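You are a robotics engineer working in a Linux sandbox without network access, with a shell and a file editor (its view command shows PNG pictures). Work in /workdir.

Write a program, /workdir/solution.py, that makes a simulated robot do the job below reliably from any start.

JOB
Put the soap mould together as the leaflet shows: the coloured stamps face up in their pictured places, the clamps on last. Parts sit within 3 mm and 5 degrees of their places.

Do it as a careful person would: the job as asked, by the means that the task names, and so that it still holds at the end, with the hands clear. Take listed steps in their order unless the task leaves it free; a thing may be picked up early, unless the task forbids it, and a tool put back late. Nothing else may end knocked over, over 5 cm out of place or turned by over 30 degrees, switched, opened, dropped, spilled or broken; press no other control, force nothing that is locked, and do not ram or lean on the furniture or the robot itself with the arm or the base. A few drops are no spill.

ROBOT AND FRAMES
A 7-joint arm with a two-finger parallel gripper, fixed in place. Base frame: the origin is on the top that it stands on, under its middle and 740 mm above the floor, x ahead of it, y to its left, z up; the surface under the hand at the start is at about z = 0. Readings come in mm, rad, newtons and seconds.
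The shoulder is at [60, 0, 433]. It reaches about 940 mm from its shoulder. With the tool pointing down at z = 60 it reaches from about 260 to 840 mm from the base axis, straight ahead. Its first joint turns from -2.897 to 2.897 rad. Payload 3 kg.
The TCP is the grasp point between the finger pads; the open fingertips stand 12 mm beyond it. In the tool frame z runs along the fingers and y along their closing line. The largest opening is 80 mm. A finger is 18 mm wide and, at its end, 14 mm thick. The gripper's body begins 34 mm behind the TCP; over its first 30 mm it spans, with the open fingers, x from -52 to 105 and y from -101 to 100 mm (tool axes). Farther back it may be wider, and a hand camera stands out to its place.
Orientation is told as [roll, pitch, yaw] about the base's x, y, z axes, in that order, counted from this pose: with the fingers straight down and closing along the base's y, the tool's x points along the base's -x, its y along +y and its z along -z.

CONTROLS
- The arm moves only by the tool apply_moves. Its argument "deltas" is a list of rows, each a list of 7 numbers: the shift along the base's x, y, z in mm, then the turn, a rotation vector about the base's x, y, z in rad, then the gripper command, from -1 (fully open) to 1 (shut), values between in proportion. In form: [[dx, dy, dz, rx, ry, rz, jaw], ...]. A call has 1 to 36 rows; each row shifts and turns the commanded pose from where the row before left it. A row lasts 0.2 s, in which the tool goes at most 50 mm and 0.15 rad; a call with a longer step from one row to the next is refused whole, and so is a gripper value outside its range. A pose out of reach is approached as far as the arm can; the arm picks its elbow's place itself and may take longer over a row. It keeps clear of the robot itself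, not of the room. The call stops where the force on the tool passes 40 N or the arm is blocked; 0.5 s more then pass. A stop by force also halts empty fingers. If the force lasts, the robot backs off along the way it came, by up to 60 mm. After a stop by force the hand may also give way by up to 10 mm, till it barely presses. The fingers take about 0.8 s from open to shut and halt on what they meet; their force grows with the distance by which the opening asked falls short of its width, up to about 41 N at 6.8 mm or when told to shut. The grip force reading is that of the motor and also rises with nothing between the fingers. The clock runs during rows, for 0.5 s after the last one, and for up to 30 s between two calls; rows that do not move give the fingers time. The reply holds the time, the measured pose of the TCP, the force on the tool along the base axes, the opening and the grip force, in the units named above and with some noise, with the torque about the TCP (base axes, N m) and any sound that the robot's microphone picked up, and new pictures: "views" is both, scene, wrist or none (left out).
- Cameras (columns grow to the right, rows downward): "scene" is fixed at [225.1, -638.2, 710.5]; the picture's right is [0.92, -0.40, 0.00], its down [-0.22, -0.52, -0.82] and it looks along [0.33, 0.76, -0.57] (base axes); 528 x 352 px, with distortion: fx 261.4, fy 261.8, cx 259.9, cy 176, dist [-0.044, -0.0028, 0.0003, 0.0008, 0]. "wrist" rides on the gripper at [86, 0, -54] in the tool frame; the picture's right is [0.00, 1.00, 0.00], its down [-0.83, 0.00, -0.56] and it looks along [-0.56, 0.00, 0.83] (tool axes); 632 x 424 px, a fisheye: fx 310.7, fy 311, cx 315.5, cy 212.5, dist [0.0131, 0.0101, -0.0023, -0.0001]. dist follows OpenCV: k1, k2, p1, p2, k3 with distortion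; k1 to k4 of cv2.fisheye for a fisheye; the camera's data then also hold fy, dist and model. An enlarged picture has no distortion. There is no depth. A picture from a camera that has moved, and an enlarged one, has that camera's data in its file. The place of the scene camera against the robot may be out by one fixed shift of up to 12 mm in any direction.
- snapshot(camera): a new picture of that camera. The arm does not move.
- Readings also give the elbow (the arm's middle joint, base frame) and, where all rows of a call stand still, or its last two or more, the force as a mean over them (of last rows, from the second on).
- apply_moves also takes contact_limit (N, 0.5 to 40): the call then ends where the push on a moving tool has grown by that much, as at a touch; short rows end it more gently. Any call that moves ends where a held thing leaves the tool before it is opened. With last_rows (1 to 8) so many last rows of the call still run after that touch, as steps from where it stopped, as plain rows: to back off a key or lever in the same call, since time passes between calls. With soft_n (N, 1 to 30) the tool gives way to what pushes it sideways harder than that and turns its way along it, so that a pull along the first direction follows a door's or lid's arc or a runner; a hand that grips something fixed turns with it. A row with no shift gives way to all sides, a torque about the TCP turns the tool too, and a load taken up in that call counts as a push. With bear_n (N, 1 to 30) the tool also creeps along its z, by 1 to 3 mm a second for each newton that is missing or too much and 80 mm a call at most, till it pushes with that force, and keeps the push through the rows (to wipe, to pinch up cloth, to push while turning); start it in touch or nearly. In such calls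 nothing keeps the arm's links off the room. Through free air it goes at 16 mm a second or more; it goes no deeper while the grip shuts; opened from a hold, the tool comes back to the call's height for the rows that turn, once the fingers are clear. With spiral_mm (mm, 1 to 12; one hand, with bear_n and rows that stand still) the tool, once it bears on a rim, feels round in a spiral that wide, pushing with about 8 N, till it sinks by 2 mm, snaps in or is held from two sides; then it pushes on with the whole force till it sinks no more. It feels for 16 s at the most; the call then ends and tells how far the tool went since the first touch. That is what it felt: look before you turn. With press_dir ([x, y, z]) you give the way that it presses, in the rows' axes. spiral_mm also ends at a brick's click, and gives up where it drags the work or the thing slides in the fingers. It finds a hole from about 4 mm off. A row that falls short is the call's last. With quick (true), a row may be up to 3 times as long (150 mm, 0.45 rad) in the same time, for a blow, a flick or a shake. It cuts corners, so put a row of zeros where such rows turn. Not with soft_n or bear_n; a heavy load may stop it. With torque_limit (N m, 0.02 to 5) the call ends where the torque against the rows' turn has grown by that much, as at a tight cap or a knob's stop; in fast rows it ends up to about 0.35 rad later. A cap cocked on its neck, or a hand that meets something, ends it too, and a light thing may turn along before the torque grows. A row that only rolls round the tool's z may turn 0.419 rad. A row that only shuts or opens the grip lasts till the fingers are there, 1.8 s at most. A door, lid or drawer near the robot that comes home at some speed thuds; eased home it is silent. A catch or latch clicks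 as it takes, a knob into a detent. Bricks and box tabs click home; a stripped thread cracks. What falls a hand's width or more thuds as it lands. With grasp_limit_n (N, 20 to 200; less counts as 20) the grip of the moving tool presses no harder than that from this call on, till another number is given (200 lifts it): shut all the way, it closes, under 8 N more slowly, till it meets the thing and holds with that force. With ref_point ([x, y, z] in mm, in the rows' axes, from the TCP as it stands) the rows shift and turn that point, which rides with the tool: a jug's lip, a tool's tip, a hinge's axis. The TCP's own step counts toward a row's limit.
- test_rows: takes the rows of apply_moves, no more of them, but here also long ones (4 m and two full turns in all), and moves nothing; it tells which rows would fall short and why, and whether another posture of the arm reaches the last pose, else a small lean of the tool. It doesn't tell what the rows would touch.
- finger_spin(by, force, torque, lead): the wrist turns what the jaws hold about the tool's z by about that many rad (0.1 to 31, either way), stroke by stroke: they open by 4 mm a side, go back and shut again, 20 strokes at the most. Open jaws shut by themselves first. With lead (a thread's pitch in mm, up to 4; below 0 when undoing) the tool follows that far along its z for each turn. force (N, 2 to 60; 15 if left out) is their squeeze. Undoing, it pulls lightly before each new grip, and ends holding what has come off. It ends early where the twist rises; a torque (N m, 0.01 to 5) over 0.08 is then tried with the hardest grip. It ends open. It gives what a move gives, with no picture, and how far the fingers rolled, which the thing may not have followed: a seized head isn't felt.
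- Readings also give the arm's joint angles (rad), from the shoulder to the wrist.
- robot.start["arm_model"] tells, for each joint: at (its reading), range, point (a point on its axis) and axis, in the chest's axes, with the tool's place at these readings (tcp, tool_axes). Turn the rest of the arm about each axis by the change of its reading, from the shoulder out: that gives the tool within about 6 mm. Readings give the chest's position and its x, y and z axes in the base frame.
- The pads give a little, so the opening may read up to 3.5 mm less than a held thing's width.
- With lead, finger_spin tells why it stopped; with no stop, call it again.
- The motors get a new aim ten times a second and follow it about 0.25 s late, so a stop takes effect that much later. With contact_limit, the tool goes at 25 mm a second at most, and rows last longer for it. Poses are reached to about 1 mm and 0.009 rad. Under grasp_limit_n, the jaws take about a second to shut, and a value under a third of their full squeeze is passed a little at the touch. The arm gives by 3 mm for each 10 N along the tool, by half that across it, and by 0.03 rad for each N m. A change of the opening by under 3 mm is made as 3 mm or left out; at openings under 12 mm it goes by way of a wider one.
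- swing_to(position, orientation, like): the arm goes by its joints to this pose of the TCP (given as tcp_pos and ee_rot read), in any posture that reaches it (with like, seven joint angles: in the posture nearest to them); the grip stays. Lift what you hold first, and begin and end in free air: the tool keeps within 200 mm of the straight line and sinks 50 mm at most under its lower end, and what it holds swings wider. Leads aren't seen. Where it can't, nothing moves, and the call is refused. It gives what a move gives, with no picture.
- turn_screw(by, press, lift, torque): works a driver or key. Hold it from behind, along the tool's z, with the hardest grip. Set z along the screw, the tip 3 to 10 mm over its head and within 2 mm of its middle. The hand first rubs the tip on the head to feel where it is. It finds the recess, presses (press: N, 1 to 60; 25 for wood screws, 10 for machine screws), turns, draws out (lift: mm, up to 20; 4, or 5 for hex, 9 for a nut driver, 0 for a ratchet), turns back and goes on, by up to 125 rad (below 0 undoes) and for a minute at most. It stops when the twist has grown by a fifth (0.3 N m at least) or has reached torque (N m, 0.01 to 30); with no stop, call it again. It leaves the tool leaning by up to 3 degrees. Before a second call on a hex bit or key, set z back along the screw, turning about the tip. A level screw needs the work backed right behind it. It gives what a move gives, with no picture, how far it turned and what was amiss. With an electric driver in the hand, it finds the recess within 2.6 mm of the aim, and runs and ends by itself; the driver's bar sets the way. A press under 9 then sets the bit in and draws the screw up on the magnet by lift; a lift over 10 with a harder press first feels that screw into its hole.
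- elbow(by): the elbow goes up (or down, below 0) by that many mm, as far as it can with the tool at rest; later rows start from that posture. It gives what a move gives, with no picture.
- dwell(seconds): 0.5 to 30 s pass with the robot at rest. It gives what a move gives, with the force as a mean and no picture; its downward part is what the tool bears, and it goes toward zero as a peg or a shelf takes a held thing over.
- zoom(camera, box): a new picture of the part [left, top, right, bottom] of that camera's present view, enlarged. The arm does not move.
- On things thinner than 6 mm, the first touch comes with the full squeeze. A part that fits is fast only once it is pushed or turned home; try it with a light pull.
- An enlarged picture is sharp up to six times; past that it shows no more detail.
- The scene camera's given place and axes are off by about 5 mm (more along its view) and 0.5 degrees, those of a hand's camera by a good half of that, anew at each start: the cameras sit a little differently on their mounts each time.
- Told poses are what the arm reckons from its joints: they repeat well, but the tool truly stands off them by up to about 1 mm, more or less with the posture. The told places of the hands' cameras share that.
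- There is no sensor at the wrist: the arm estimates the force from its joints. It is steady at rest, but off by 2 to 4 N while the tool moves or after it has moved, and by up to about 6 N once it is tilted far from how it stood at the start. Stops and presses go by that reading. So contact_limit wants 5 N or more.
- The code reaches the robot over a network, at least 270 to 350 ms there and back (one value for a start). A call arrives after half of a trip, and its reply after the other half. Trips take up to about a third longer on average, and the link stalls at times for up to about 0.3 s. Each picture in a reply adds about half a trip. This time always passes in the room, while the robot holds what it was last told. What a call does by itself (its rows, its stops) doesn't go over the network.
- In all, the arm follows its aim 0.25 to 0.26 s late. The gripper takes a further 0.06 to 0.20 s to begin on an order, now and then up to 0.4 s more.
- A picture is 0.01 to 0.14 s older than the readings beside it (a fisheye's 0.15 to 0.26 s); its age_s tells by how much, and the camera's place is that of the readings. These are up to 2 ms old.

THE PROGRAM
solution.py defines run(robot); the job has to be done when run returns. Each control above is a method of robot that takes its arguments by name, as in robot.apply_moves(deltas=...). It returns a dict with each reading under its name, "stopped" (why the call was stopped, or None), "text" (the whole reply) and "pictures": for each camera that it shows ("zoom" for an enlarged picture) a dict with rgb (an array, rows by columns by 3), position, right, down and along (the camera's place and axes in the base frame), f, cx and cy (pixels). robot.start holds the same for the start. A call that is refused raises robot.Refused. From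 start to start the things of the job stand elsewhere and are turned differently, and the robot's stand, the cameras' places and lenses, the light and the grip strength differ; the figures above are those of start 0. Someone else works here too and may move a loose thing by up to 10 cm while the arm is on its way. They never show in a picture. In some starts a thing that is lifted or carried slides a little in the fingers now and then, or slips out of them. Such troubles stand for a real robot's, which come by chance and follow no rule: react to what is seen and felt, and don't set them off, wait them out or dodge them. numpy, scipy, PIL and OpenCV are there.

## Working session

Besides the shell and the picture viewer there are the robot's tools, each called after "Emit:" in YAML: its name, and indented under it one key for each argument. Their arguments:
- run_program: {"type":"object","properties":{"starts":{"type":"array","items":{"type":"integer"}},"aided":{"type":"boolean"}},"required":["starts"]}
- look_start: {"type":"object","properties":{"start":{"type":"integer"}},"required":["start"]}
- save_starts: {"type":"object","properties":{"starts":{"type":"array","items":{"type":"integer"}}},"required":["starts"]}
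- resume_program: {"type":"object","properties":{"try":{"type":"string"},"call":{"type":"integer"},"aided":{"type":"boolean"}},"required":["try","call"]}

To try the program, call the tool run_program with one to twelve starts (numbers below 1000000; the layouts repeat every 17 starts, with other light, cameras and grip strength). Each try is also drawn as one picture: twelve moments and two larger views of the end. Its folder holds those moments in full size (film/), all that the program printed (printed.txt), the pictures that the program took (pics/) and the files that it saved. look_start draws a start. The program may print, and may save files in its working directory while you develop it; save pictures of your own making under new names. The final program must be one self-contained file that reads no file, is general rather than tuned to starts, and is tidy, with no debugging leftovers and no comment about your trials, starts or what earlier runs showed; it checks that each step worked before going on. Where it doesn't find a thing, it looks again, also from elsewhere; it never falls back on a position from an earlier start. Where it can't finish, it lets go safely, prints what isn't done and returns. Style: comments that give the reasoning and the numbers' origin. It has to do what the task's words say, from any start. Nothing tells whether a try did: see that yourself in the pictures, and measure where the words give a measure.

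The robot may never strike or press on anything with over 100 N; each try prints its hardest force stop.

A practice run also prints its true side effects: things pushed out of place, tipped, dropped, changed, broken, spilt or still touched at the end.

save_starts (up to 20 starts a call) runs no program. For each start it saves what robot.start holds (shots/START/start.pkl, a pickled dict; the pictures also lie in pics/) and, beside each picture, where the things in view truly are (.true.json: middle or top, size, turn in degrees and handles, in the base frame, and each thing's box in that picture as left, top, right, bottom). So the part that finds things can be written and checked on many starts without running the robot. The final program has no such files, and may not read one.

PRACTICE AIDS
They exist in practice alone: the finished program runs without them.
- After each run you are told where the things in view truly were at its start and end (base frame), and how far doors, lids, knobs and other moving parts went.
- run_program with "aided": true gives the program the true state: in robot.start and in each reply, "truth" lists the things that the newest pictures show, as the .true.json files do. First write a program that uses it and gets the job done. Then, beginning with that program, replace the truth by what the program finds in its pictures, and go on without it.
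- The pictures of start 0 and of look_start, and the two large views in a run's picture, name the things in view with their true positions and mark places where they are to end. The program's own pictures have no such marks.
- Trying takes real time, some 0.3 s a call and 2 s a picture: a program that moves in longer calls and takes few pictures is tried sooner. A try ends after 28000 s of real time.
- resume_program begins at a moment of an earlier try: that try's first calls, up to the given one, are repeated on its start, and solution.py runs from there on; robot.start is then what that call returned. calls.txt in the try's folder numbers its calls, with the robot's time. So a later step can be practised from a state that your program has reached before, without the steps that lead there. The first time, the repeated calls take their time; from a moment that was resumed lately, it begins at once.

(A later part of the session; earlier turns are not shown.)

```bash
cd /workdir && cat src/60_parts.py | head -330
```

```text
# ---------------------------------------------------------------- finding, taking and seating parts

# The tries at a rim: mm of circling, and mm aside along and across the part in case the pictures mislead.
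# Circles of 1.3 mm find a groove from 2 mm off; wider ones press too hard on its walls.
TRIES = ((.8, 0, 0), (1.3, 0, 0), (1.3, 1.5, 0), (1.3, -1.5, 0), (1.3, 0, 1.3), (1.3, 0, -1.3))
PECK = 7.5             # mm under a rim at which a picture tells whether a part has passed it
SEATED = .55           # a seated part shows about 0.8 of its edges, an empty seat under 0.4 of them
TRUE_SEAT = 2.8        # mm that a seated part's corners may seem to be off; the job allows 3
UPRIGHT = [np.eye(3)]
ON_END = [turn(1, -math.pi / 2), turn(1, math.pi / 2)]


def astray(part, target):
    """How far the part's furthest corner is from where it belongs."""
    corners = part.shape.corners()
    return np.linalg.norm(apply(part.pose, corners) - apply(target.pose, corners), axis=1).max()


def ways_up(part):
    """The six level ways that a part may lie, the most like its present one first."""
    return sorted((turn(0, flip) @ way for way in WAYS_UP for flip in (0, math.pi)), key=lambda way: -way[2] @ part.pose[2, :3])


class Assembler(Hand):
    def __init__(self, robot):
        super().__init__(robot)
        self.base = Thing('base', np.eye(4))
        self.steps = leaflet_steps(self.base)
        self.places = [place for step in self.steps for place in step]

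    # ------------------------------------------------------------ finding

    def survey(self):
        """Looks over the table from two rings of poses, 400 mm up, and learns how the camera sits."""
        arm, room, views = self.arm, self.room, []
        room.things = []
        self.check(arm.move(shifted(arm.aim, [0, 0, max(0, 400 - arm.aim[2, 3])]), step=40))
        for radius, pitch, bearings in ((360, 38, (85, 50, 17, -17, -50, -85)), (560, 16, (-60, -25, 10, 45, 78))):
            for bearing in bearings:
                tool = tool_pose(from_polar(radius, bearing * DEG, 400), bearing * DEG, pitch * DEG)
                self.travel(tool, arm.model.solve(tool))
                views.append(self.look())
        self.camera.table = table_colour(views)
        room.find_table(views)
        room.scan(views, SHOULDER, 1050, FAMILIES[:2])
        if not room.all('base'):
            self.search('base')
        base = self.base
        base.pose = room.all('base')[0].pose
        corners = apply(base.pose, base.shape.corners())
        close = [self.look_at(apply(base.pose, .7 * base.shape.corners()), 290, [twist]) for twist in (-90, 0, 90, 180)]
        room.things = room.without(*room.all('base'))
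        agreed = calibrate(base, close + [sketch.view for sketch in best_sketches(corners, room.sketch(views), 3)], room.things)
        LOG(f'cal {agreed:.2f}', base.pose[:3, 3], TW(np.eye(4), self.camera.offset))
        if agreed < .5:
            raise Trouble('the views of the base disagree')
        room.things = [base]
        DUMP('survey', self, *views, *close)
        room.scan(views + close, SHOULDER, 1050)
        self.clues = [(kind, None, rest.pose[:3, 3]) for kind in REST_OF for rest in room.all(REST_OF[kind])]
        LOG('  lacks', [colour or kinds[0] for kinds, colour in FAMILIES if room.lacks(kinds, colour)])

    def examine(self, points, height):
        """Looks at the points from two sides, and brings the room up to date round them.  Returns the views."""
        views, tall = [], max(0, np.ptp(points[:, 2]) - 80)      # what stands tall shows best from beside
        for twists, aside in (((0, 180), 0), ((90, -90), 70)):
            with contextlib.suppress(Trouble):
                views.append(self.look_at(points, height, twists, aside + tall))
        if views:
            DUMP('examine', self, *views)
            for thing in self.room.review(views):
                LOG('  gone', thing.name, thing.pose[:3, 3])
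                self.forget(thing)
            self.room.scan(views, points.mean(0), 430, focus=90)
        return views

    def look_round(self, spot):
        self.examine(np.array([[x, y, 0] for x in (-90, 90) for y in (-90, 90)]) + [*spot[:2], 10], 270)

    def follow_clues(self):
        """Looks for what was lost from sight even before it is needed, since the hand has to keep off it."""
        clues, self.clues = self.clues, []
        for kind, colour, spot in clues:
            if self.room.lacks([kind], colour):
                self.look_round(spot)

    def search(self, kind, colour=None):
        """Looks for such a thing at its rest, and then all over the table, beginning where one was last seen."""
        room = self.room
        first = [thing.pose[:3, 3] for thing in room.forgotten if (thing.kind, thing.colour) == (kind, colour)][-1:]
        first += [rest.pose[:3, 3] for rest in room.all(REST_OF.get(kind))]
        spots = [from_polar(radius, bearing * DEG, 0) for radius, step in ((260, 55), (490, 31), (720, 22))
                 for bearing in range(-110, 111, step)]
        spots.sort(key=lambda spot: np.linalg.norm(spot - (first or [SHOULDER])[0]))
        for spot in first + [spot for spot in spots if inside(room.outline, spot) > 40]:
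            self.look_round(spot)
            if room.loose(kind, colour):
                return
        raise Trouble(f'no {colour or kind} is to be seen')

    def inspect(self, part):
        """Finds the part anew from close by, and returns it as it then appears."""
        room = self.room
        self.forget(part)
        views = self.examine(apply(part.pose, part.shape.corners(12)), 220)
        seen = min(room.loose(part.kind, part.colour), default=None,
                   key=lambda thing: np.linalg.norm(thing.pose[:3, 3] - part.pose[:3, 3]))
        if not seen or np.linalg.norm(seen.pose[:3, 3] - part.pose[:3, 3]) > 40:
            raise Trouble(f'the {part.name} is not where it was')
        if seen.kind == 'stamp':
            # On edge, its motif cannot be read; it is then taken to be turned as before.
            seen.pose = max((seen.pose @ pose(rotation=half) for half in HALF_TURNS),
                            key=lambda frame: np.trace(frame[:3, :3].T @ part.pose[:3, :3]))
            if abs(seen.pose[2, 2]) > .6:
                close = self.enlarge(views[-1], apply(seen.pose, seen.shape.corners()))
                refine(seen, views + [close], room.without(seen), (2, 1))
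                turn_to_motif(seen, close)
        LOG(f'  inspect {seen.score:.2f}', seen.pose[:3, 3], 'up', seen.pose[2, :3], TW(part.pose, seen.pose))
        TRUE(self, seen)
        return seen

    # ------------------------------------------------------------ taking

    def borrow(self, part, targets_for):
        """Takes up a part before its turn, if it can be brought to one of its targets.  Returns the plan, or None."""
        plan = self.planner.plan(part, targets_for(part))
        if plan:
            part = self.inspect(part)
            plan = self.planner.plan(part, targets_for(part))
        if plan:
            LOG('  borrow', part.name, f'{plan.cost:.1f}', plan.grip.tool[:3, 3], plan.target.pose[:3, 3], *plan.target.stroke)
            self.pick(plan)
        return plan

    def sweep(self, thing, shifts):
        """Pushes a thing by one of the (cost, shift), with a plank for a blade: that reaches under the robot's plate.

        Returns whether there was room to do so.
        """
        planks = [part for kind in ('end', 'clamp', 'side') for part in self.room.loose(kind) if abs(part.pose[2, 2]) > .98]
        plans = (self.borrow(plank, lambda blade: self.planner.strokes(blade, thing, shifts)) for plank in planks)
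        target = next((plan.target for plan in plans if plan), None)
        if not target:
            return False
        self.bring(target)
        way, entry = self.way, target.pose @ inverse(self.held.local)
        start, end = (shifted(entry, shift) for shift in target.stroke)
        # The hand leaves by the way that it came, from wherever it may be stopped.
        for stop, back in ((entry, []), (start, [entry]), (end, [start, entry])):
            self.way = Way([entry] * 2 + back + way.poses[1:], way.joints)
            stopped = self.arm.move(stop, step=5, contact_limit=PUSH)
            LOG('  stroke', self.arm.pose[:3, 3], self.arm.force, stopped)
            self.check(stopped)
        push = target.stroke[1] - target.stroke[0]
        thing.pose = shifted(thing.pose, push - BLADE_GAP * unit(push))
        self.put_away()
        return True

    def clear_round(self, thing):
        """Moves away the nearest loose part that can be moved."""
        parts = [part for part in self.room.without(thing) if part.kind in RIMS and not part.carrier
                 and part.shape.size[1] > THIN and part.hull.gap(thing.hull, 200) < 200]
        for part in sorted(parts, key=lambda part: part.hull.gap(thing.hull, 200)):
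            plan = self.borrow(part, lambda part: self.planner.free_spots(part, [ways_up(part)[0]], thing.pose[:3, 3]))
            if plan:
                return self.put(plan.target)
        raise Trouble(f'the {thing.name} cannot be reached')

    def unblock(self, part):
        """Makes room for the hand round a part that it cannot take where it lies."""
        planner = self.planner
        now = planner.openness(part, np.zeros(3))
        gains = [(planner.openness(part, shift) - now, shift) for shift in planner.slides(part, (30, 60, 90, 130, 180), 10)]
        shifts = [(np.linalg.norm(shift) / 60 - gain / 8, shift) for gain, shift in gains if gain > 10]
        if part.kind != 'stamp' or lowest(part.hull) > 3 or not self.sweep(part, shifts):
            self.clear_round(part)

    def make_room(self):
        """Slides the base out if the mould would meet the robot's plate, by less than the 50 mm that count as out of place."""
        def gap(shift):
            return min(SHAPES[place.kind].hull.at(shifted(base.pose @ place.seats[0], shift)).gap(UNDER_PLATE) for place in self.places)

        base, home = self.base, self.base.pose
        for _ in range(5):
            if gap(np.zeros(3)) > 3:
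                return
            with self.attempt('making room'):
                self.put_away()
                self.follow_clues()
                shifts = [(-gap(shift) / 3, shift) for shift in self.planner.slides(base, range(10, 41, 10), 90)
                          if gap(shift) > 5 and np.linalg.norm(base.pose[:3, 3] + shift - home[:3, 3]) < 42]
                if not self.sweep(base, shifts):
                    self.clear_round(base)
            self.find_base()

    def pick(self, plan):
        arm, part, grip = self.arm, plan.part, plan.grip
        arm.opening = plan.opening
        self.descend(plan.fetch)
        before, view = part.pose, self.look()
        DUMP('near', self, view)
        # From straight above, a wide search may take one edge for another; so it is the last resort.
        for reaches in ((1.6, 1), (5, 2.5, 1.2)):
            score = refine(part, [view], self.room.without(part), reaches)
            LOG(f'  near {score:.2f}', TW(before, part.pose))
            if score > SURE:
                break
            part.pose = before
        else:
            raise Trouble(f'the {part.name} is not under the hand')
        tool = part.pose @ grip.tool
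        tool[2, 3] += max(0, .6 - lowest(finger_boxes(arm.opening).at(tool)))
        self.settle_on(shifted(tool, [0, 0, min(grip.bite + 8, arm.aim[2, 3] - tool[2, 3])]))
        stopped = arm.move(tool, step=3, contact_limit=TOUCH + 3)
        if stopped and arm.pose[2, 3] - tool[2, 3] > 2:
            raise Trouble(f'the fingers met something on the way to the {part.name}: {stopped}')
        self.grasp(plan)

    def grasp(self, plan):
        arm, part, grip = self.arm, plan.part, plan.grip
        arm.set_opening(0)
        LOG('  width', arm.width)
        # The pads give, so the opening reads up to 3.5 mm under the part's width.
        if not -min(3.6, grip.width / 2) < arm.width - grip.width < 1.5:
            arm.set_opening(plan.opening)
            raise Trouble(f'the fingers missed the {part.name}')
        self.held, self.grip, self.held_at = part, grip, arm.pose[:3, 3]
        part.ride(arm)

    # ------------------------------------------------------------ measuring

    def measure_held(self, view, doubt=False):
        """Finds the part in the fingers, where it may have slid or turned between the pads.

        Only its edges count, since its colour is lost in the hand's shadow.
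        """
        held, others = self.held, self.room.without(self.held)
        across = abs(held.local[1, :3]) > .7

        def trial(shift, sink, pivot, reach):
            thing = Thing(held.kind, self.arm.pose @ pose((shift, 0, sink), turn(1, pivot * DEG)) @ held.local, held.colour)
            unknown = Unknown(thing, 'local', np.r_[np.where(across, .7, reach * .6), np.where(across, reach / 100, .008)])
            probes = fit([thing], [view], [unknown], others, [r for r in (5, 2, 1) if r <= reach])
            return agreement(thing, probes), thing

        DUMP('held', self, view)
        score, best = trial(0, 0, 0, 2)
        LOG(f'  held {score:.2f}', TW(held.pose, best.pose))
        if doubt or score < .72:
            # Another hold has to be possible, and the further it is from the last, the better it has to explain the picture.
            for shift, sink, pivot in itertools.product((0, -7, 7, -15, 15), (0, 6), (0, -8, 8, -20, 20)):
                other, thing = trial(shift, sink, pivot, 5)
                change = twist_between(held.pose, thing.pose)
                other -= .03 + .007 * np.linalg.norm(change[:3]) + .2 * np.linalg.norm(change[3:])
                if other > score and lowest(thing.hull) > -3 and thing.boxes.gap(boxes_of(others), 0) > -3:
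                    score, best = other, thing
            LOG(f'  held again {score:.2f}', TW(held.pose, best.pose))
        held.pose = best.pose
        TRUE(self, held)
        return score

    def measure(self, holder, view, reaches):
        """Fits the base (or a rest) and all that is seated on it to one picture, and returns each one's agreement."""
        filled = [place for place in self.places if place.part and place.holder is holder]
        seated = [place.part for place in filled]
        unknowns = [Unknown(holder, 'local', [reaches[0] / 2, reaches[0] / 2, .7, .002, .002, reaches[0] / 400])]
        unknowns[0].prior = pose([*holder.pose[:2, 3], holder.shape.size[2] / 2], turn(2, yaw_of(holder.pose)))
        for place in filled:
            place.part.local = place.tried.seat
            unknowns.append(Unknown(place.part, 'local', [.3, .3, .15, .004, .001, .003]))
        probes = fit([holder] + seated, [view], unknowns, self.room.without(holder, *seated), reaches)
        SAVE(view, probes)
        return {thing: agreement(thing, probes) for thing in [holder] + seated}

    def locate(self, holder, view):
        """Whether the view shows the holder about where it was.  A poor fit may have taken a groove for an edge, and is tried from beside."""
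        before, best = holder.pose, (.42, holder.pose)
        for x, y in ((0, 0), (0, 6), (0, -6), (6, 0), (-6, 0)):
            holder.pose = nudged(before, [x, y, 0, 0, 0, 0])
            scores = [score for score in self.measure(holder, view, (6, 3, 1.5)).values() if score] or [0]
            best = max(best, ((scores[0] + np.mean(scores)) / 2, holder.pose), key=lambda trial: trial[0])
            if best[0] > .55:
                break
        holder.pose = best[1]
        LOG(f'  locate {best[0]:.2f}', x, y, TW(before, holder.pose))
        return best[1] is not before

    def find_base(self):
        room, base = self.room, self.base
        views = [self.look_at(apply(base.pose, base.shape.corners()), 380, twists) for twists in ((0, 180), (90, -90))]
        things = room.things
        room.things = [thing for thing in things if thing is not base and thing.carrier is not base]
        room.scan(views, base.pose[:3, 3], 300, FAMILIES[1:2])
        LOG('  found base', room.all('base') and TW(base.pose, room.all('base')[0].pose))
        base.pose = (room.all('base') + [base])[0].pose
        room.things = things
        for view in views:
            self.locate(base, view)

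    @staticmethod
    def misfit(part, target):
        """How far the part's lower corners stand above, and beside, where they belong."""
        meant = apply(target.pose, part.shape.corners())
        off = (apply(part.pose, part.shape.corners()) - meant)[meant[:, 2] < target.pose[2, 3]]
        return off[:, 2].max(), np.linalg.norm(off[:, :2], axis=1).max()

    # ------------------------------------------------------------ putting

    def bring(self, target):
        """Carries the held part down to just over the target, checking both on the way."""
        part = self.held

        def find_way():
            return self.planner.bring(part, self.grip, target, self.planner.obstacles(part), 1.5 if target.place else 5)

        way = find_way()
        if not way:
            raise Trouble(f'the {part.name} cannot be brought there in this grip')
        self.travel(way.poses[-1], way.joints)
        view = self.look()
        if self.measure_held(view) < .45 and target.place:
            raise Trouble(f'the {part.name} has shifted in the fingers')
        self.grip = Grip(inverse(part.local), self.grip.width, self.grip.bite)
        if target.place and not self.locate(target.place.holder, view):
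            self.find_base()
            raise Trouble(f'the {target.place.holder.name} is not where it was')
        way = find_way()
        if not way:
```

```bash
cd /workdir && cat src/60_parts.py | tail -n +331
```

```text
            raise Trouble(f'the {part.name} has slid too far in the fingers')
        self.way = way
        self.check(self.arm.move(*way.poses[:0:-1], step=14))

    def lower(self, tool):
        """Goes down till the held part stands on the table, which it should do at this pose."""
        if not self.arm.move(shifted(tool, [0, 0, 3]), step=2.5, contact_limit=TOUCH):
            self.feel_down(shifted(tool, [0, 0, -10]))
        self.check()

    def insert(self, target, sway, along, across):
        """One try at lowering the held part past the rims of its place.  Where it catches, it is lifted again."""
        part, place, arm = self.held, target.place, self.arm

        def tool(height, along=0, across=0):
            return shifted(nudged(target.pose, [along, across, 0, 0, 0, 0]) @ inverse(part.local), [0, 0, height])

        def lies_under(height, doubt=False):
            view = self.look()
            self.measure_held(view, doubt)
            score = self.measure(place.holder, view, (3, 1.5, .9))[place.holder]
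            above, beside = self.misfit(part, target)
            LOG(f'  try {sway, along, across} base {score:.2f} above {above:.1f}/{height:.1f} beside {beside:.1f}', TW(target.pose, part.pose), arm.reply['stopped'] and 'stop', arm.force)
            return above < height and beside < 3

        self.settle_on(tool(place.rims[0] + HOVER))
        lies_under(np.inf, doubt=sway > TRIES[0][0])
        if np.linalg.norm(twist_between(self.grip.tool, inverse(part.local))[3:]) > 7 * DEG:
            raise Trouble(f'the {part.name} has turned in the fingers')
        self.settle_on(tool(place.rims[0] + 4))
        for rim in place.rims:
            end = max(rim - PECK, place.drop)
            if not arm.move(tool(rim + 1.5), step=2.5, contact_limit=TOUCH):
                self.feel_down(tool(end, along, across), sway, part.shape.size[0] / 2)
            self.check()
            if not lies_under(max((rim + end) / 2, 1.8)):
                break
        else:
            if end == place.drop:
                return True
            arm.move(tool(place.drop), step=2.5, contact_limit=TOUCH)
            self.check()
            if lies_under(place.drop + 4):
                return True
        self.check(arm.move(shifted(arm.aim, [0, 0, max(2, tool(place.rims[0] + 3)[2, 3] - arm.aim[2, 3])]), step=8))
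        return False

    def let_go(self):
        part = self.held
        part.ride(None)
        self.held, part.free = None, True
        self.arm.set_opening(self.grip.width + 2 * ROOM_TO_LEAVE)

    def put(self, target):
        """Brings the held part to the target and opens the fingers there."""
        part = self.held
        self.bring(target)
        if target.place:
            target.place.tried = target
            if not any(self.insert(target, *manner) for manner in TRIES):
                target.place.tried = None
                raise Trouble(f'the {part.name} does not go in')
        else:
            self.lower(target.pose @ inverse(part.local))
        self.let_go()
        part.pose = pose([*part.pose[:2, 3], target.pose[2, 3]], target.pose[:3, :3])

    def seat(self, target):
        """Puts the held part into its place in the mould, and makes sure that it sits there."""
        part, place = self.held, target.place
        self.put(target)
        self.check(self.arm.move(shifted(self.arm.aim, [0, 0, self.way.poses[1][2, 3] - self.arm.aim[2, 3]]), step=9))
        view = self.look()
        DUMP('confirm', self, view)
        self.measure(self.base, view, (4, 2, 1))
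        score, seen = self.sighting(target, [view])
        if score > SEATED and astray(seen, target) < TRUE_SEAT:
            self.room.things = self.room.without(part)
            self.count_in(seen, target)
        self.withdraw()
        if not place.part:
            raise Trouble(f'the {place.name} does not sit in its place')

    def first_handy(self, targets):
        """One of the targets to which the held part can be brought."""
        obstacles = self.planner.obstacles(self.held)
        return next((target for target in self.room.random.permutation(targets)
                     if self.planner.bring(self.held, self.grip, target, obstacles, 1.5)), None)

    def regrip(self, spot, place):
        """Stands the held divider on the table and takes it anew, as suits the place, without letting it fall over.

        That also levels it, and tells how deep it is in the fingers, which pictures of so thin a thing hardly do.
        """
        part, arm = self.held, self.arm
        self.put(spot)
        plan = self.planner.plan(part, targets_in(place), closing=self.grip.tool[:3, 1])
        if not plan:
            self.grasp(Plan(part, self.grip, arm.opening, spot, self.way, 0))
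            raise Trouble(f'the {part.name} cannot be taken better')
        tool = part.pose @ plan.grip.tool
        # The hand rights itself early on its way along the divider, so that it clears the divider's top.
        arm.move(pose(.7 * arm.aim[:3, 3] + .3 * tool[:3, 3], tool[:3, :3]), tool, step=4, contact_limit=TOUCH)
        self.way = plan.fetch
        self.grasp(plan)
        return plan

    # ------------------------------------------------------------ checking

    def sighting(self, target, views):
        """How well the views show a part at the target, and that part.  A plank may also lean or hang there."""
        place = target.place
        hull = SHAPES[place.kind].hull.at(target.pose)
        foot = pose([*target.pose[:2, 3], lowest(hull)], target.pose[:3, :3])
        others = [thing for thing in self.room.without(place.part) if thing.carrier or thing.hull.gap(hull, 0) > -3]

        def trial(lean, lift, sigma):
            frame = shifted(foot @ pose(rotation=turn(0, lean * DEG)) @ inverse(foot) @ target.pose, [0, 0, lift])
            part = Thing(place.kind, frame, place.colour, free=True)
            return agreement(part, fit([part], views, [Unknown(part, 'local', sigma)], others, (2, 1))), part

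        best = trial(0, 0, [.4, .4, .4, .006, .003, .004])         # the sigmas of a part within its play
        if place.kind != 'stamp' and best[0] < .8:
            for lean, lift in ((4, 0), (-4, 0), (8, 0), (-8, 0), (0, 4), (0, 8), (0, 12), (0, 16)):
                score, part = trial(lean, lift, [.5, 1, 1.5, .03, .015, .004])
                if score - .08 > best[0]:
                    best = score - .08, part
        LOG(f'  sight {place.name} {best[0]:.2f} {astray(best[1], target):.1f}', TW(target.pose, best[1].pose) if astray(best[1], target) > 2 else '')
        return best

    def count_in(self, part, target):
        part.ride(self.base)
        self.room.things = self.room.without(part) + [part]
        target.place.part, target.place.tried = part, target

    def audit(self):
        """Looks into the mould from two sides.  What leans or hangs is righted, and what is not there counts as missing."""
        base, room, views, askew = self.base, self.room, [], []
        for twists in ((0, 180), (90, -90)):
            views.append(self.look_at(apply(base.pose, .75 * base.shape.corners() + [0, 0, 20]), 240, twists))
            if not self.locate(base, views[-1]):
                self.find_base()
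                raise Trouble('the base is not where it was')
        DUMP('audit', self, *views)
        mould = [base] + [place.part for place in self.places if place.part]
        fit(mould, views, [Unknown(view, 'error', [.7, .7, .7, .002, .002, .002]) for view in views], room.without(*mould), (2, 1))
        for place in [place for place in self.places if place.tried]:
            target = place.tried
            score, part = self.sighting(target, views)
            if place.part and score == 0:                          # it is hidden behind the walls
                continue
            if score < SURE:
                if place.part:
                    self.forget(place.part)
                place.part = place.tried = None
                continue
            room.things = [thing for thing in room.without(place.part) if thing.carrier or thing.hull.gap(part.hull, 0) > -3] + [part]
            place.part = None
            if astray(part, target) < TRUE_SEAT:
                self.count_in(part, target)
            else:
                askew.append((part, target))
        for part, target in askew:
            self.right(part, target)

    def right(self, part, target):
        """Takes hold of a part that is askew in its place, and eases it home without lifting it.  If that is no use, it is left loose."""
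        place = target.place
        place.nudges += 1
        plan = place.nudges <= 3 and self.planner.plan(part, [target])
        if not plan:
            place.tried = None
            return
        LOG('  right', part.name, plan.grip.tool[:3, 3], plan.grip.bite)
        self.pick(plan)
        self.arm.move(target.pose @ inverse(part.local), step=2, contact_limit=TOUCH + 3)
        self.check()
        self.let_go()
        self.withdraw()

    # ------------------------------------------------------------ one place

    def choose(self, place, refused):
        """Finds a loose part for the place from close by; of two, the handier."""
        if not self.room.loose(place.kind, place.colour):
            self.search(place.kind, place.colour)
        parts = self.room.loose(place.kind, place.colour)
        if len(parts) > 1:
            plans = [self.planner.plan(part, targets_in(place), refused) for part in parts]
            parts = [parts[np.argmin([plan.cost if plan else np.inf for plan in plans])]]
        return self.inspect(parts[0])

    def plan_for(self, part, place, refused):
        """A plan that seats the part, or else brings it to where a better grip can be had; or None."""
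        planner, frame, spots = self.planner, part.pose, []
        plan = planner.plan(part, targets_in(place), refused)
        if plan and (plan.grip.cost < 2 or place.eased):
            return plan
        for spot in planner.free_spots(part, UPRIGHT):
            part.pose = spot.pose
            better = planner.plan(part, targets_in(place), refused)
            if better and (not plan or better.grip.cost < plan.grip.cost - 1):
                spots.append(spot)
        part.pose = frame
        # No one grip brings a plank from its flat side to its edge: it is first stood on its end.
        return planner.plan(part, spots, refused) or plan or planner.plan(part, planner.resting_places(part, ON_END), refused)

    def advance(self, place, refused):
        """Seats a part in the place, or else moves one to where it can be taken better."""
        self.withdraw()
        if self.held and self.grip.width < THIN:
            spot = self.first_handy(self.planner.free_spots(self.held, UPRIGHT))
            if spot:
                return self.seat(self.regrip(spot, place).target)
        self.put_away()
        if place.tried:
            # A part may be in the place after all; the search by colour would miss wood on wood.
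            return self.audit()
        self.follow_clues()
        part = self.choose(place, refused)
        target = min(targets_in(place), key=lambda target: astray(part, target))
        if astray(part, target) < TRUE_SEAT:
            return self.count_in(part, target)
        plan = self.plan_for(part, place, refused)
        if not plan:
            return self.unblock(part)
        LOG(f'  plan {plan.cost:.1f}', 'seat' if plan.target.place is place else 'aside', plan.grip.tool[:3, 3], f'lean {np.degrees(np.arccos(-(part.pose @ plan.grip.tool)[2, 2])):.0f} bite', plan.grip.bite)
        refused.append(plan.grip)
        self.pick(plan)
        if plan.target.place is place:
            self.seat(plan.target)
        elif plan.grip.width < THIN and not plan.target.place:
            self.seat(self.regrip(plan.target, place).target)
        else:
            self.put(plan.target)
            refused.clear()
            place.eased = plan.target.pose[2, 2] > .5

    def put_away(self):
        """Frees the hand: what it holds is put where it will stay, as nearly as can be the way up it is."""
        self.withdraw()
        if self.held:
            targets = (self.first_handy(self.planner.resting_places(self.held, [way])) for way in ways_up(self.held))
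            target = next(filter(None, targets), None)
            if not target:
                raise Trouble(f'there is nowhere to put the {self.held.name}')
            self.put(target)
            self.withdraw()
        self.arm.set_opening(FULL_OPENING)

    def release(self):
        """Ends with the hand empty and clear of everything."""
        for _ in range(3):
            with self.attempt('freeing the hand'):
                return self.put_away()
        # What cannot be put away is set down where it is.
        arm = self.arm
        if self.held:
            arm.move(shifted(arm.aim, [0, 0, -lowest(self.body().at(arm.pose))]), step=2.5, contact_limit=TOUCH)
            self.let_go()
        arm.move(shifted(arm.aim, [0, 0, max(0, TRAVEL_Z - arm.aim[2, 3])]), step=9, contact_limit=2 * TOUCH)

    @contextlib.contextmanager
    def attempt(self, what):
        try:
            yield
        except (Trouble, self.robot.Refused) as trouble:
            print(f'{what}: {trouble}')

    def fill(self, place, tries=16):
        refused = []
        for _ in range(tries):
            if not place.part:
                with self.attempt(place.name):
                    self.advance(place, refused)
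        return place.part

    def assemble(self):
        """Works through the leaflet.  After each step the whole mould is looked over, and what is amiss is done again."""
        for _ in range(3):
            with self.attempt('survey'):
                self.survey()
                self.make_room()
                break
        else:
            return
        for step in self.steps:
            for _ in range(3):
                due = self.places[:self.places.index(step[-1]) + 1]
                for place in due:
                    place.part or LOG(place.name, f"t={self.arm.reply['t']:.0f}")
                    if not self.fill(place):
                        return
                with self.attempt('looking the mould over'):
                    self.audit()
                if all(place.part for place in due):
                    break
            else:
                return
```

```bash
cd /workdir && cat src/40_plan.py
```

```text
# ---------------------------------------------------------------- planning grips and ways

TRAVEL_Z = 175.0               # a held part then passes well over the mould and the rests, which are under 80 mm high
FREE_AIR = 25.0                # mm all round the hand where a swing begins or ends
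ROOM_TO_TAKE, ROOM_TO_LEAVE = 9.0, 2.5      # mm between each open finger and the part; seated stamps stand 20 mm apart
# Where it is cramped, the hand makes do with less: (what that costs, mm round the hand, mm beside the part).
CLEARANCES = ((0, 5, ROOM_TO_TAKE), (1.5, 3, 6), (4, 1, 4))
BLADE_GAP, BLADE_HEIGHT = 8.0, 3.0          # mm that a blade keeps from a thing while it slides in, and from the table


def hand_boxes(opening):
    return finger_boxes(opening) + HAND_BODY + CAMERA_BOX


def lowest(boxes):
    return (boxes.centre[:, 2] - (abs(boxes.axes[:, 2]) * boxes.half).sum(1)).min()


def highest(boxes):
    return (boxes.centre[:, 2] + (abs(boxes.axes[:, 2]) * boxes.half).sum(1)).max()


class Grip:
    """The tool's pose in a part's frame, the width between the pads, how deep they reach, and how awkward it is."""

    def __init__(self, tool, width, bite, cost=0.0):
        self.tool, self.width, self.bite, self.cost = tool, width, bite, cost


@functools.lru_cache(None)
def grips_for(kind):
    """All grips, with their tool poses and costs.  The fingers come over any face, leaning about their closing line."""
    size, grips, axes = SHAPES[kind].size, [], np.eye(3)
    for close, over in itertools.permutations(range(3), 2):
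        if size[close] > FULL_OPENING - 2 * ROOM_TO_TAKE:
            continue
        along = 3 - close - over
        most = max(size[along] / 2 - 8, 0)
        offsets = [s * d for d in (0, 10, 20, 35, 55, 75, 100) if d <= most for s in ((1, -1) if d else (1,))]
        bites = [d for d in (3.2, 5, 6, 10, 14, 20) if d < size[over] and (d > 4 or size[over] < 5)]
        for face, side, lean, offset, bite in itertools.product(
                (1, -1), (1, -1), np.arange(-40, 41, 10) * DEG, offsets, bites):
            z, y = -face * axes[over], side * axes[close]
            x = np.cross(y, z)
            reach = 12 * math.cos(lean) + 9 * abs(math.sin(lean))        # from the TCP to the pad's deepest corner
            tool = pose(offset * axes[along] - (size[over] / 2 - bite + reach) * z - 6 * math.sin(lean) * x,
                        np.c_[x, y, z] @ turn(1, lean))
            # Its weight twists a part out of a grip that is off its middle, shallow or on a pad's corner.
            cost = (abs(offset) / (8 + .2 * most)) ** 1.3 + 12 / bite + (lean / (25 * DEG)) ** 2 + size[close] / 30
            # Only the near end shows how far along itself a plain plank sits in the fingers.
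            if kind not in ('stamp', 'side') and abs(apply(tool, CAMERA_BOX.centre[0])[0]) < size[0] / 2 + 17:
                cost += 3
            grips.append(Grip(tool, size[close], bite, cost))
    return grips, np.array([grip.tool for grip in grips]), np.array([grip.cost for grip in grips])


class Way:
    """Tool poses from a working pose out into free air, and the arm's posture at the last."""

    def __init__(self, poses, joints):
        self.poses, self.joints = poses, joints


class Target:
    """Where a part is to go: into a place, turned as one of its seats, or (without a place) on to the table.

    A plank that serves as a blade goes on from there by the level shifts of a stroke.
    """

    def __init__(self, seat, place=None, stroke=(), cost=0.0):
        self.seat, self.place, self.stroke, self.cost = seat, place, stroke, cost
        self.depth, self.drop = (place.rims[0], max(place.drop, 0)) if place else (0, 0)

    @property
    def pose(self):
        return self.place.holder.pose @ self.seat if self.place else self.seat


def targets_in(place):
    return [Target(seat, place) for seat in place.seats]


class Plan:
    def __init__(self, part, grip, opening, target, fetch, cost):
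        self.part, self.grip, self.opening, self.target, self.fetch, self.cost = part, grip, opening, target, fetch, cost


class Planner:
    def __init__(self, model, room, mount):
        self.model, self.room, self.mount = model, room, mount      # mount: the camera in the tool's frame

    def obstacles(self, *left_out):
        return boxes_of(self.room.without(*left_out)) + ROBOT + self.room.walls

    @staticmethod
    def fits(hand, tool, obstacles, margin):
        placed = hand.at(tool)
        return lowest(placed) > .6 and placed.gap(obstacles, margin + 1) > margin

    def way_out(self, tool, hand, load, rise, obstacles, margin):
        """Rises by at least `rise`, then goes on into free air at the travel height: upright if it can, else aslant."""
        joints = self.model.solve(tool)
        if joints is None:
            return None
        body, bearing = hand + load, polar(tool[:3, 3])[1]
        hang = tool[2, 3] - lowest(body.at(tool))
        climb = np.array([0, 0, max(TRAVEL_Z, hang + 125, tool[2, 3] + rise + 20) - tool[2, 3]])
        asides = [turn(2, bearing + angle * DEG) @ [length, 0, 0] for length in (70, 140) for angle in (0, 180, -50, 50, -100, 100)]
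        for first, aside, level in ([(rise + 20, aside, 0) for aside in [np.zeros(3)] + asides[:2]]
                                    + [(rise, aside, level) for level in (0, .6) for aside in asides]):
            up = np.array([0, 0, min(first, climb[2] - 10)])
            poses = [tool] + [shifted(tool, offset) for offset in [up] + [up + level * aside] * (level > 0) + [climb + aside]]
            if body.at(poses[-1]).gap(obstacles, FREE_AIR + 1) < FREE_AIR:
                continue
            steps = [p for a, b in zip(poses, poses[1:]) for p in between(a, b, 20)]
            if not all(self.fits(hand, p, obstacles, margin) for p in steps):
                continue
            if not all(load.at(p).gap(obstacles, 1) > .5 for p in steps if p[2, 3] - tool[2, 3] >= rise):
                continue
            posture = joints
            for step in steps[1::2] + poses[-1:]:
                posture = None if posture is None else self.model.solve(step, posture)
            # The robot swings only to and from postures with the elbow well up.
            plain = None if posture is None else self.model.solve(poses[-1])
            if plain is not None and abs(plain[2]) < .4:
                return Way(poses, plain)
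        return None

    def bring(self, part, grip, target, obstacles, slack=0.0):
        """The way out from the target, along which the part is brought; it may be let go higher by the slack."""
        hand, high = hand_boxes(grip.width + 2 * ROOM_TO_LEAVE), target.drop + slack
        tool = shifted(target.pose @ grip.tool, [0, 0, high])
        margin = .5 if target.place or slack else 4 if target.stroke else 10
        stops = [shifted(tool, shift) for shift in target.stroke]
        steps = [step for a, b in zip([tool] + stops, stops) for step in between(a, b, 25)]
        if (not all(self.fits(hand, step, obstacles, margin) for step in stops + [tool] + steps)
                or any(self.model.solve(stop) is None for stop in stops)):
            return None
        return self.way_out(tool, hand, part.shape.boxes.at(inverse(grip.tool)),
                            max(target.depth + 8 - high, grip.bite + 5), obstacles, margin)

    def plan(self, part, targets, refused=(), closing=None, effort=40):
        """The handiest grip that takes the part from where it is to one of the targets, or None.

        If the fingers are round the part already, `closing` gives their closing line in its frame.
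        """
        grips, tools, costs = grips_for(part.kind)
        obstacles, rise, ranked = self.obstacles(part), self.rise_for(part), []
        for n, target in enumerate(targets):
            ends = [frame @ tools for frame in (part.pose, target.pose)]
            # The tool points down more than sideways, and its fingers close about level.
            good = np.all([(end[:, 2, 2] < -.3) & (abs(end[:, 2, 1]) < .5) for end in ends], 0)
            good &= closing is None or tools[:, :3, 1] @ closing > .9
            total = costs + target.cost + sum(self._strain(end) for end in ends)
            for grip in refused:        # grips like one that has failed come last
                total += 4 * (abs(tools - grip.tool) < [.2, .2, .2, 12]).all((1, 2))
            ranked += [(total[k], k, n) for k in np.flatnonzero(good)]
        ranked.sort()
        hopeless = set()
        for loss, margin, beside in CLEARANCES:
            fetches, tried = {}, 0
            for cost, k, n in ranked:
                grip, target = grips[k], targets[n]
                if (k, n) in hopeless or fetches.get(k, True) is None:
                    continue
                hand, tool = hand_boxes(grip.width + 2 * beside), part.pose @ grip.tool
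                if (not self.fits(hand, tool, obstacles, margin) or self.model.solve(tool) is None
                        or part.shape.hull.at(inverse(grip.tool)).gap(HAND_BODY + CAMERA_BOX, 6) < 5):
                    fetches[k] = None
                elif not self.bring(part, grip, target, obstacles):
                    hopeless.add((k, n))
                else:
                    fetches[k] = self.way_out(tool, hand, part.shape.boxes.at(inverse(grip.tool)),
                                              max(rise, grip.bite + 5), obstacles, margin)
                    if fetches[k]:
                        return Plan(part, grip, grip.width + 2 * beside, target, fetches[k], cost + loss)
                    tried += 1
                    if tried > effort:
                        break
        return None

    def slides(self, thing, lengths, step):
        """The level shifts, of these lengths and `step` apart from the thing's own axes, by which it can slide without meeting anything."""
        obstacles = self.obstacles(thing)
        least = min(thing.hull.gap(obstacles, 9), 8) - .5
        for bearing in yaw_of(thing.pose) + np.arange(0, 360, step) * DEG:
            for length in range(5, max(lengths) + 1, 5):
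                shift = turn(2, bearing) @ [length, 0, 0]
                moved = thing.hull.at(pose(shift))
                if moved.gap(obstacles, 9) < least or inside(self.room.outline, moved.centre[0]) < 60:
                    break
                if length in lengths:
                    yield shift

    def strokes(self, blade, thing, shifts):
        """Targets from which a plank on its edge can slide in behind the thing, and push it by one of the (cost, shift)."""
        obstacles, hull, size, targets = self.obstacles(blade, thing), blade.shape.hull, blade.shape.size, []
        upright = turn(0, math.pi * (blade.pose[2, 2] < 0))
        for (cost, shift), side, share in itertools.product(shifts, (1, -1), (0, .4, .8, 1)):
            ahead = unit(shift)
            along = side * np.cross(ahead, [0, 0, 1])
            behind = (thing.shape.corners() @ thing.pose[:3, :3].T @ ahead).max() + size[1] / 2 + BLADE_GAP
            # The thing stays 20 mm from the blade's tip, so that it does not roll off round it.
            middle = thing.pose[:3, 3] - behind * ahead + share * (size[0] / 2 - 20) * along
            start = pose([*middle[:2], size[2] / 2 + BLADE_HEIGHT], turn(2, math.atan2(along[1], along[0])) @ upright)
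            entries = (shifted(start, out * along) for out in range(0, 260, 10))
            entry = next((entry for entry in entries if hull.at(entry).gap(UNDER_PLATE) > 8), None)
            end = shifted(start, shift + BLADE_GAP * ahead)
            if entry is not None and all(hull.at(step).gap(obstacles, 6) > 5
                                         for step in [entry] + between(entry, start, 60) + between(start, end, 15)):
                stroke = [stop[:3, 3] - entry[:3, 3] for stop in (start, end)]
                targets += [Target(entry @ pose(rotation=half), stroke=stroke, cost=cost + share) for half in HALF_TURNS[::3]]
        return targets

    def openness(self, thing, shift):
        """How much room the hand would have round the thing: it wants 70 mm from the robot's plate and 30 from the rest."""
        moved = thing.hull.at(pose(shift))
        return moved.gap(UNDER_PLATE, 70) + moved.gap(boxes_of(self.room.without(thing)), 30)

    def free_spots(self, part, rotations, shun=SHOULDER):
        """Targets on the emptiest handy patch of the table, away from a point to shun, for the part turned in these ways."""
        obstacles = self.obstacles(part)
        need = max(part.shape.size[0] / 2 + 30, 125)

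        def worth(spot):
            gap = min(Boxes([*spot[:2], 40], np.eye(3), [1, 1, 60]).gap(obstacles, need), inside(self.room.outline, spot),
                      np.linalg.norm(spot[:2] - shun[:2]) - 200)
            return gap - abs(polar(spot)[0] - 480) / 20 - np.linalg.norm(spot[:2] - part.pose[:2, 3]) / 100

        spot = max((from_polar(radius, bearing * DEG, 0) for radius in range(330, 700, 45) for bearing in range(-110, 111, 5)),
                   key=worth)
        return [Target(pose(spot + [0, 0, abs(rotation[2]) @ part.shape.size / 2],
                            turn(2, polar(spot)[1] + quarter * math.pi / 2) @ rotation))
                for rotation in rotations for quarter in range(4)]

    def resting_places(self, part, rotations):
        """Targets where the part stays as it is put.  A divider on its edge does so only in a slot."""
        size = part.shape.size
        if size[1] > THIN or abs(rotations[0][2, 1]) > .5:
            return self.free_spots(part, rotations)
        seats = [(rest, pose((0, y, SLOT_FLOOR - 10 + abs(rotation[2]) @ size / 2), half @ rotation))
                 for rest in self.room.things for y, thickness in SLOTS.get(rest.kind, ()) if thickness == size[1]
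                 for rotation in rotations for half in HALF_TURNS[::3]]
        return [Target(seat, Place(rest, part.kind, [seat], rims=((SLOT_DEPTH,), .5))) for rest, seat in seats]

    def vantage(self, points, height, twists, aside):
        """A reachable tool pose and posture from which the camera sees the points from about so far up and aside."""
        middle = points.mean(0)
        radius, bearing = polar(middle)
        obstacles, screens = self.obstacles(), boxes_of(self.room.all('leaflet')) + ROBOT
        trials = []
        for (rank, twist), pitch, out, back, up in itertools.product(
                enumerate(twists), (25, 12, 38, 0, -15), (0, 60, -60, 120, -120, 200, -200), (0, 50, 100), (0, 60, 140)):
            tool = tool_pose((0, 0, 0), bearing + twist * DEG, pitch * DEG)
            eye = (from_polar(radius + out, bearing, middle[2] + height + up)
                   - turn(2, bearing + twist * DEG) @ [aside + back, 0, 0])
            tool[:3, 3] = eye - tool[:3, :3] @ self.mount[:3, 3]
            x, y, z = apply(inverse(tool @ self.mount), points).T
            # The picture reaches 39 degrees up; from 15 degrees down the fingers are in it.
            seen = (abs(np.arctan2(x, z)) < 50 * DEG) & (abs(np.arctan2(y, z) + 10 * DEG) < 26 * DEG)
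            cost = np.linalg.norm(eye - middle) / 40 + 12 * (1 - seen.mean()) + .5 * rank + abs(pitch - 20) / 60
            trials.append((cost + self._strain(tool[None])[0] / 2, tool, eye))
        best = None
        for cost, tool, eye in sorted(trials, key=lambda trial: trial[0])[:400]:
            if best and cost > best[0]:
                break
            cost += 12 * screens.hide(eye, points).mean()
            body = hand_boxes(FULL_OPENING).at(tool)
            if (not best or cost < best[0]) and lowest(body) > 125 and body.gap(obstacles, 31) > 30:
                joints = self.model.solve(tool)
                if joints is not None and abs(joints[2]) < .5:
                    best = cost, tool, joints
        return best and best[1:]

    def swing_is_clear(self, start, end, body, obstacles, floor, margin):
        """Follows the straight way between two postures."""
        for part in np.linspace(0, 1, 3 + int(abs(end - start).max() / .08))[1:-1]:
            placed = body.at(self.model.forward(start + part * (end - start))[0])
            if lowest(placed) < floor or placed.gap(obstacles, margin + 1) < margin:
                return False
        return True

    @staticmethod
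    def _strain(tools):
        """What it costs the arm to hold the tool so.

        It likes its wrist 300 to 730 mm out, the last joint off its stops and the tool within 50 degrees of upright.
        """
        wrist = tools[:, :2, 3] - 250 * tools[:, :2, 2] - SHOULDER[:2]
        radius = np.linalg.norm(wrist, axis=1)
        twist = wrap(np.arctan2(-tools[:, 0, 1], tools[:, 1, 1]) - np.arctan2(wrist[:, 1], wrist[:, 0]) - 45 * DEG)
        return (np.maximum(0, 300 - radius) / 25 + np.maximum(0, radius - 730) / 15
                + np.maximum(0, abs(twist) - 145 * DEG) / (10 * DEG)
                + 3 * (1 + tools[:, 2, 2]) + 30 * np.maximum(0, tools[:, 2, 2] + .64) ** 2)

    def rise_for(self, part):
        """How far the part must go straight up to be clear of what it stands in or beside."""
        near = [thing for thing in self.room.without(part) if thing.kind != 'leaflet' and part.hull.gap(thing.hull, 9) < 4]
        return max([0] + [highest(thing.hull) - lowest(part.hull) for thing in near]) + 6
```

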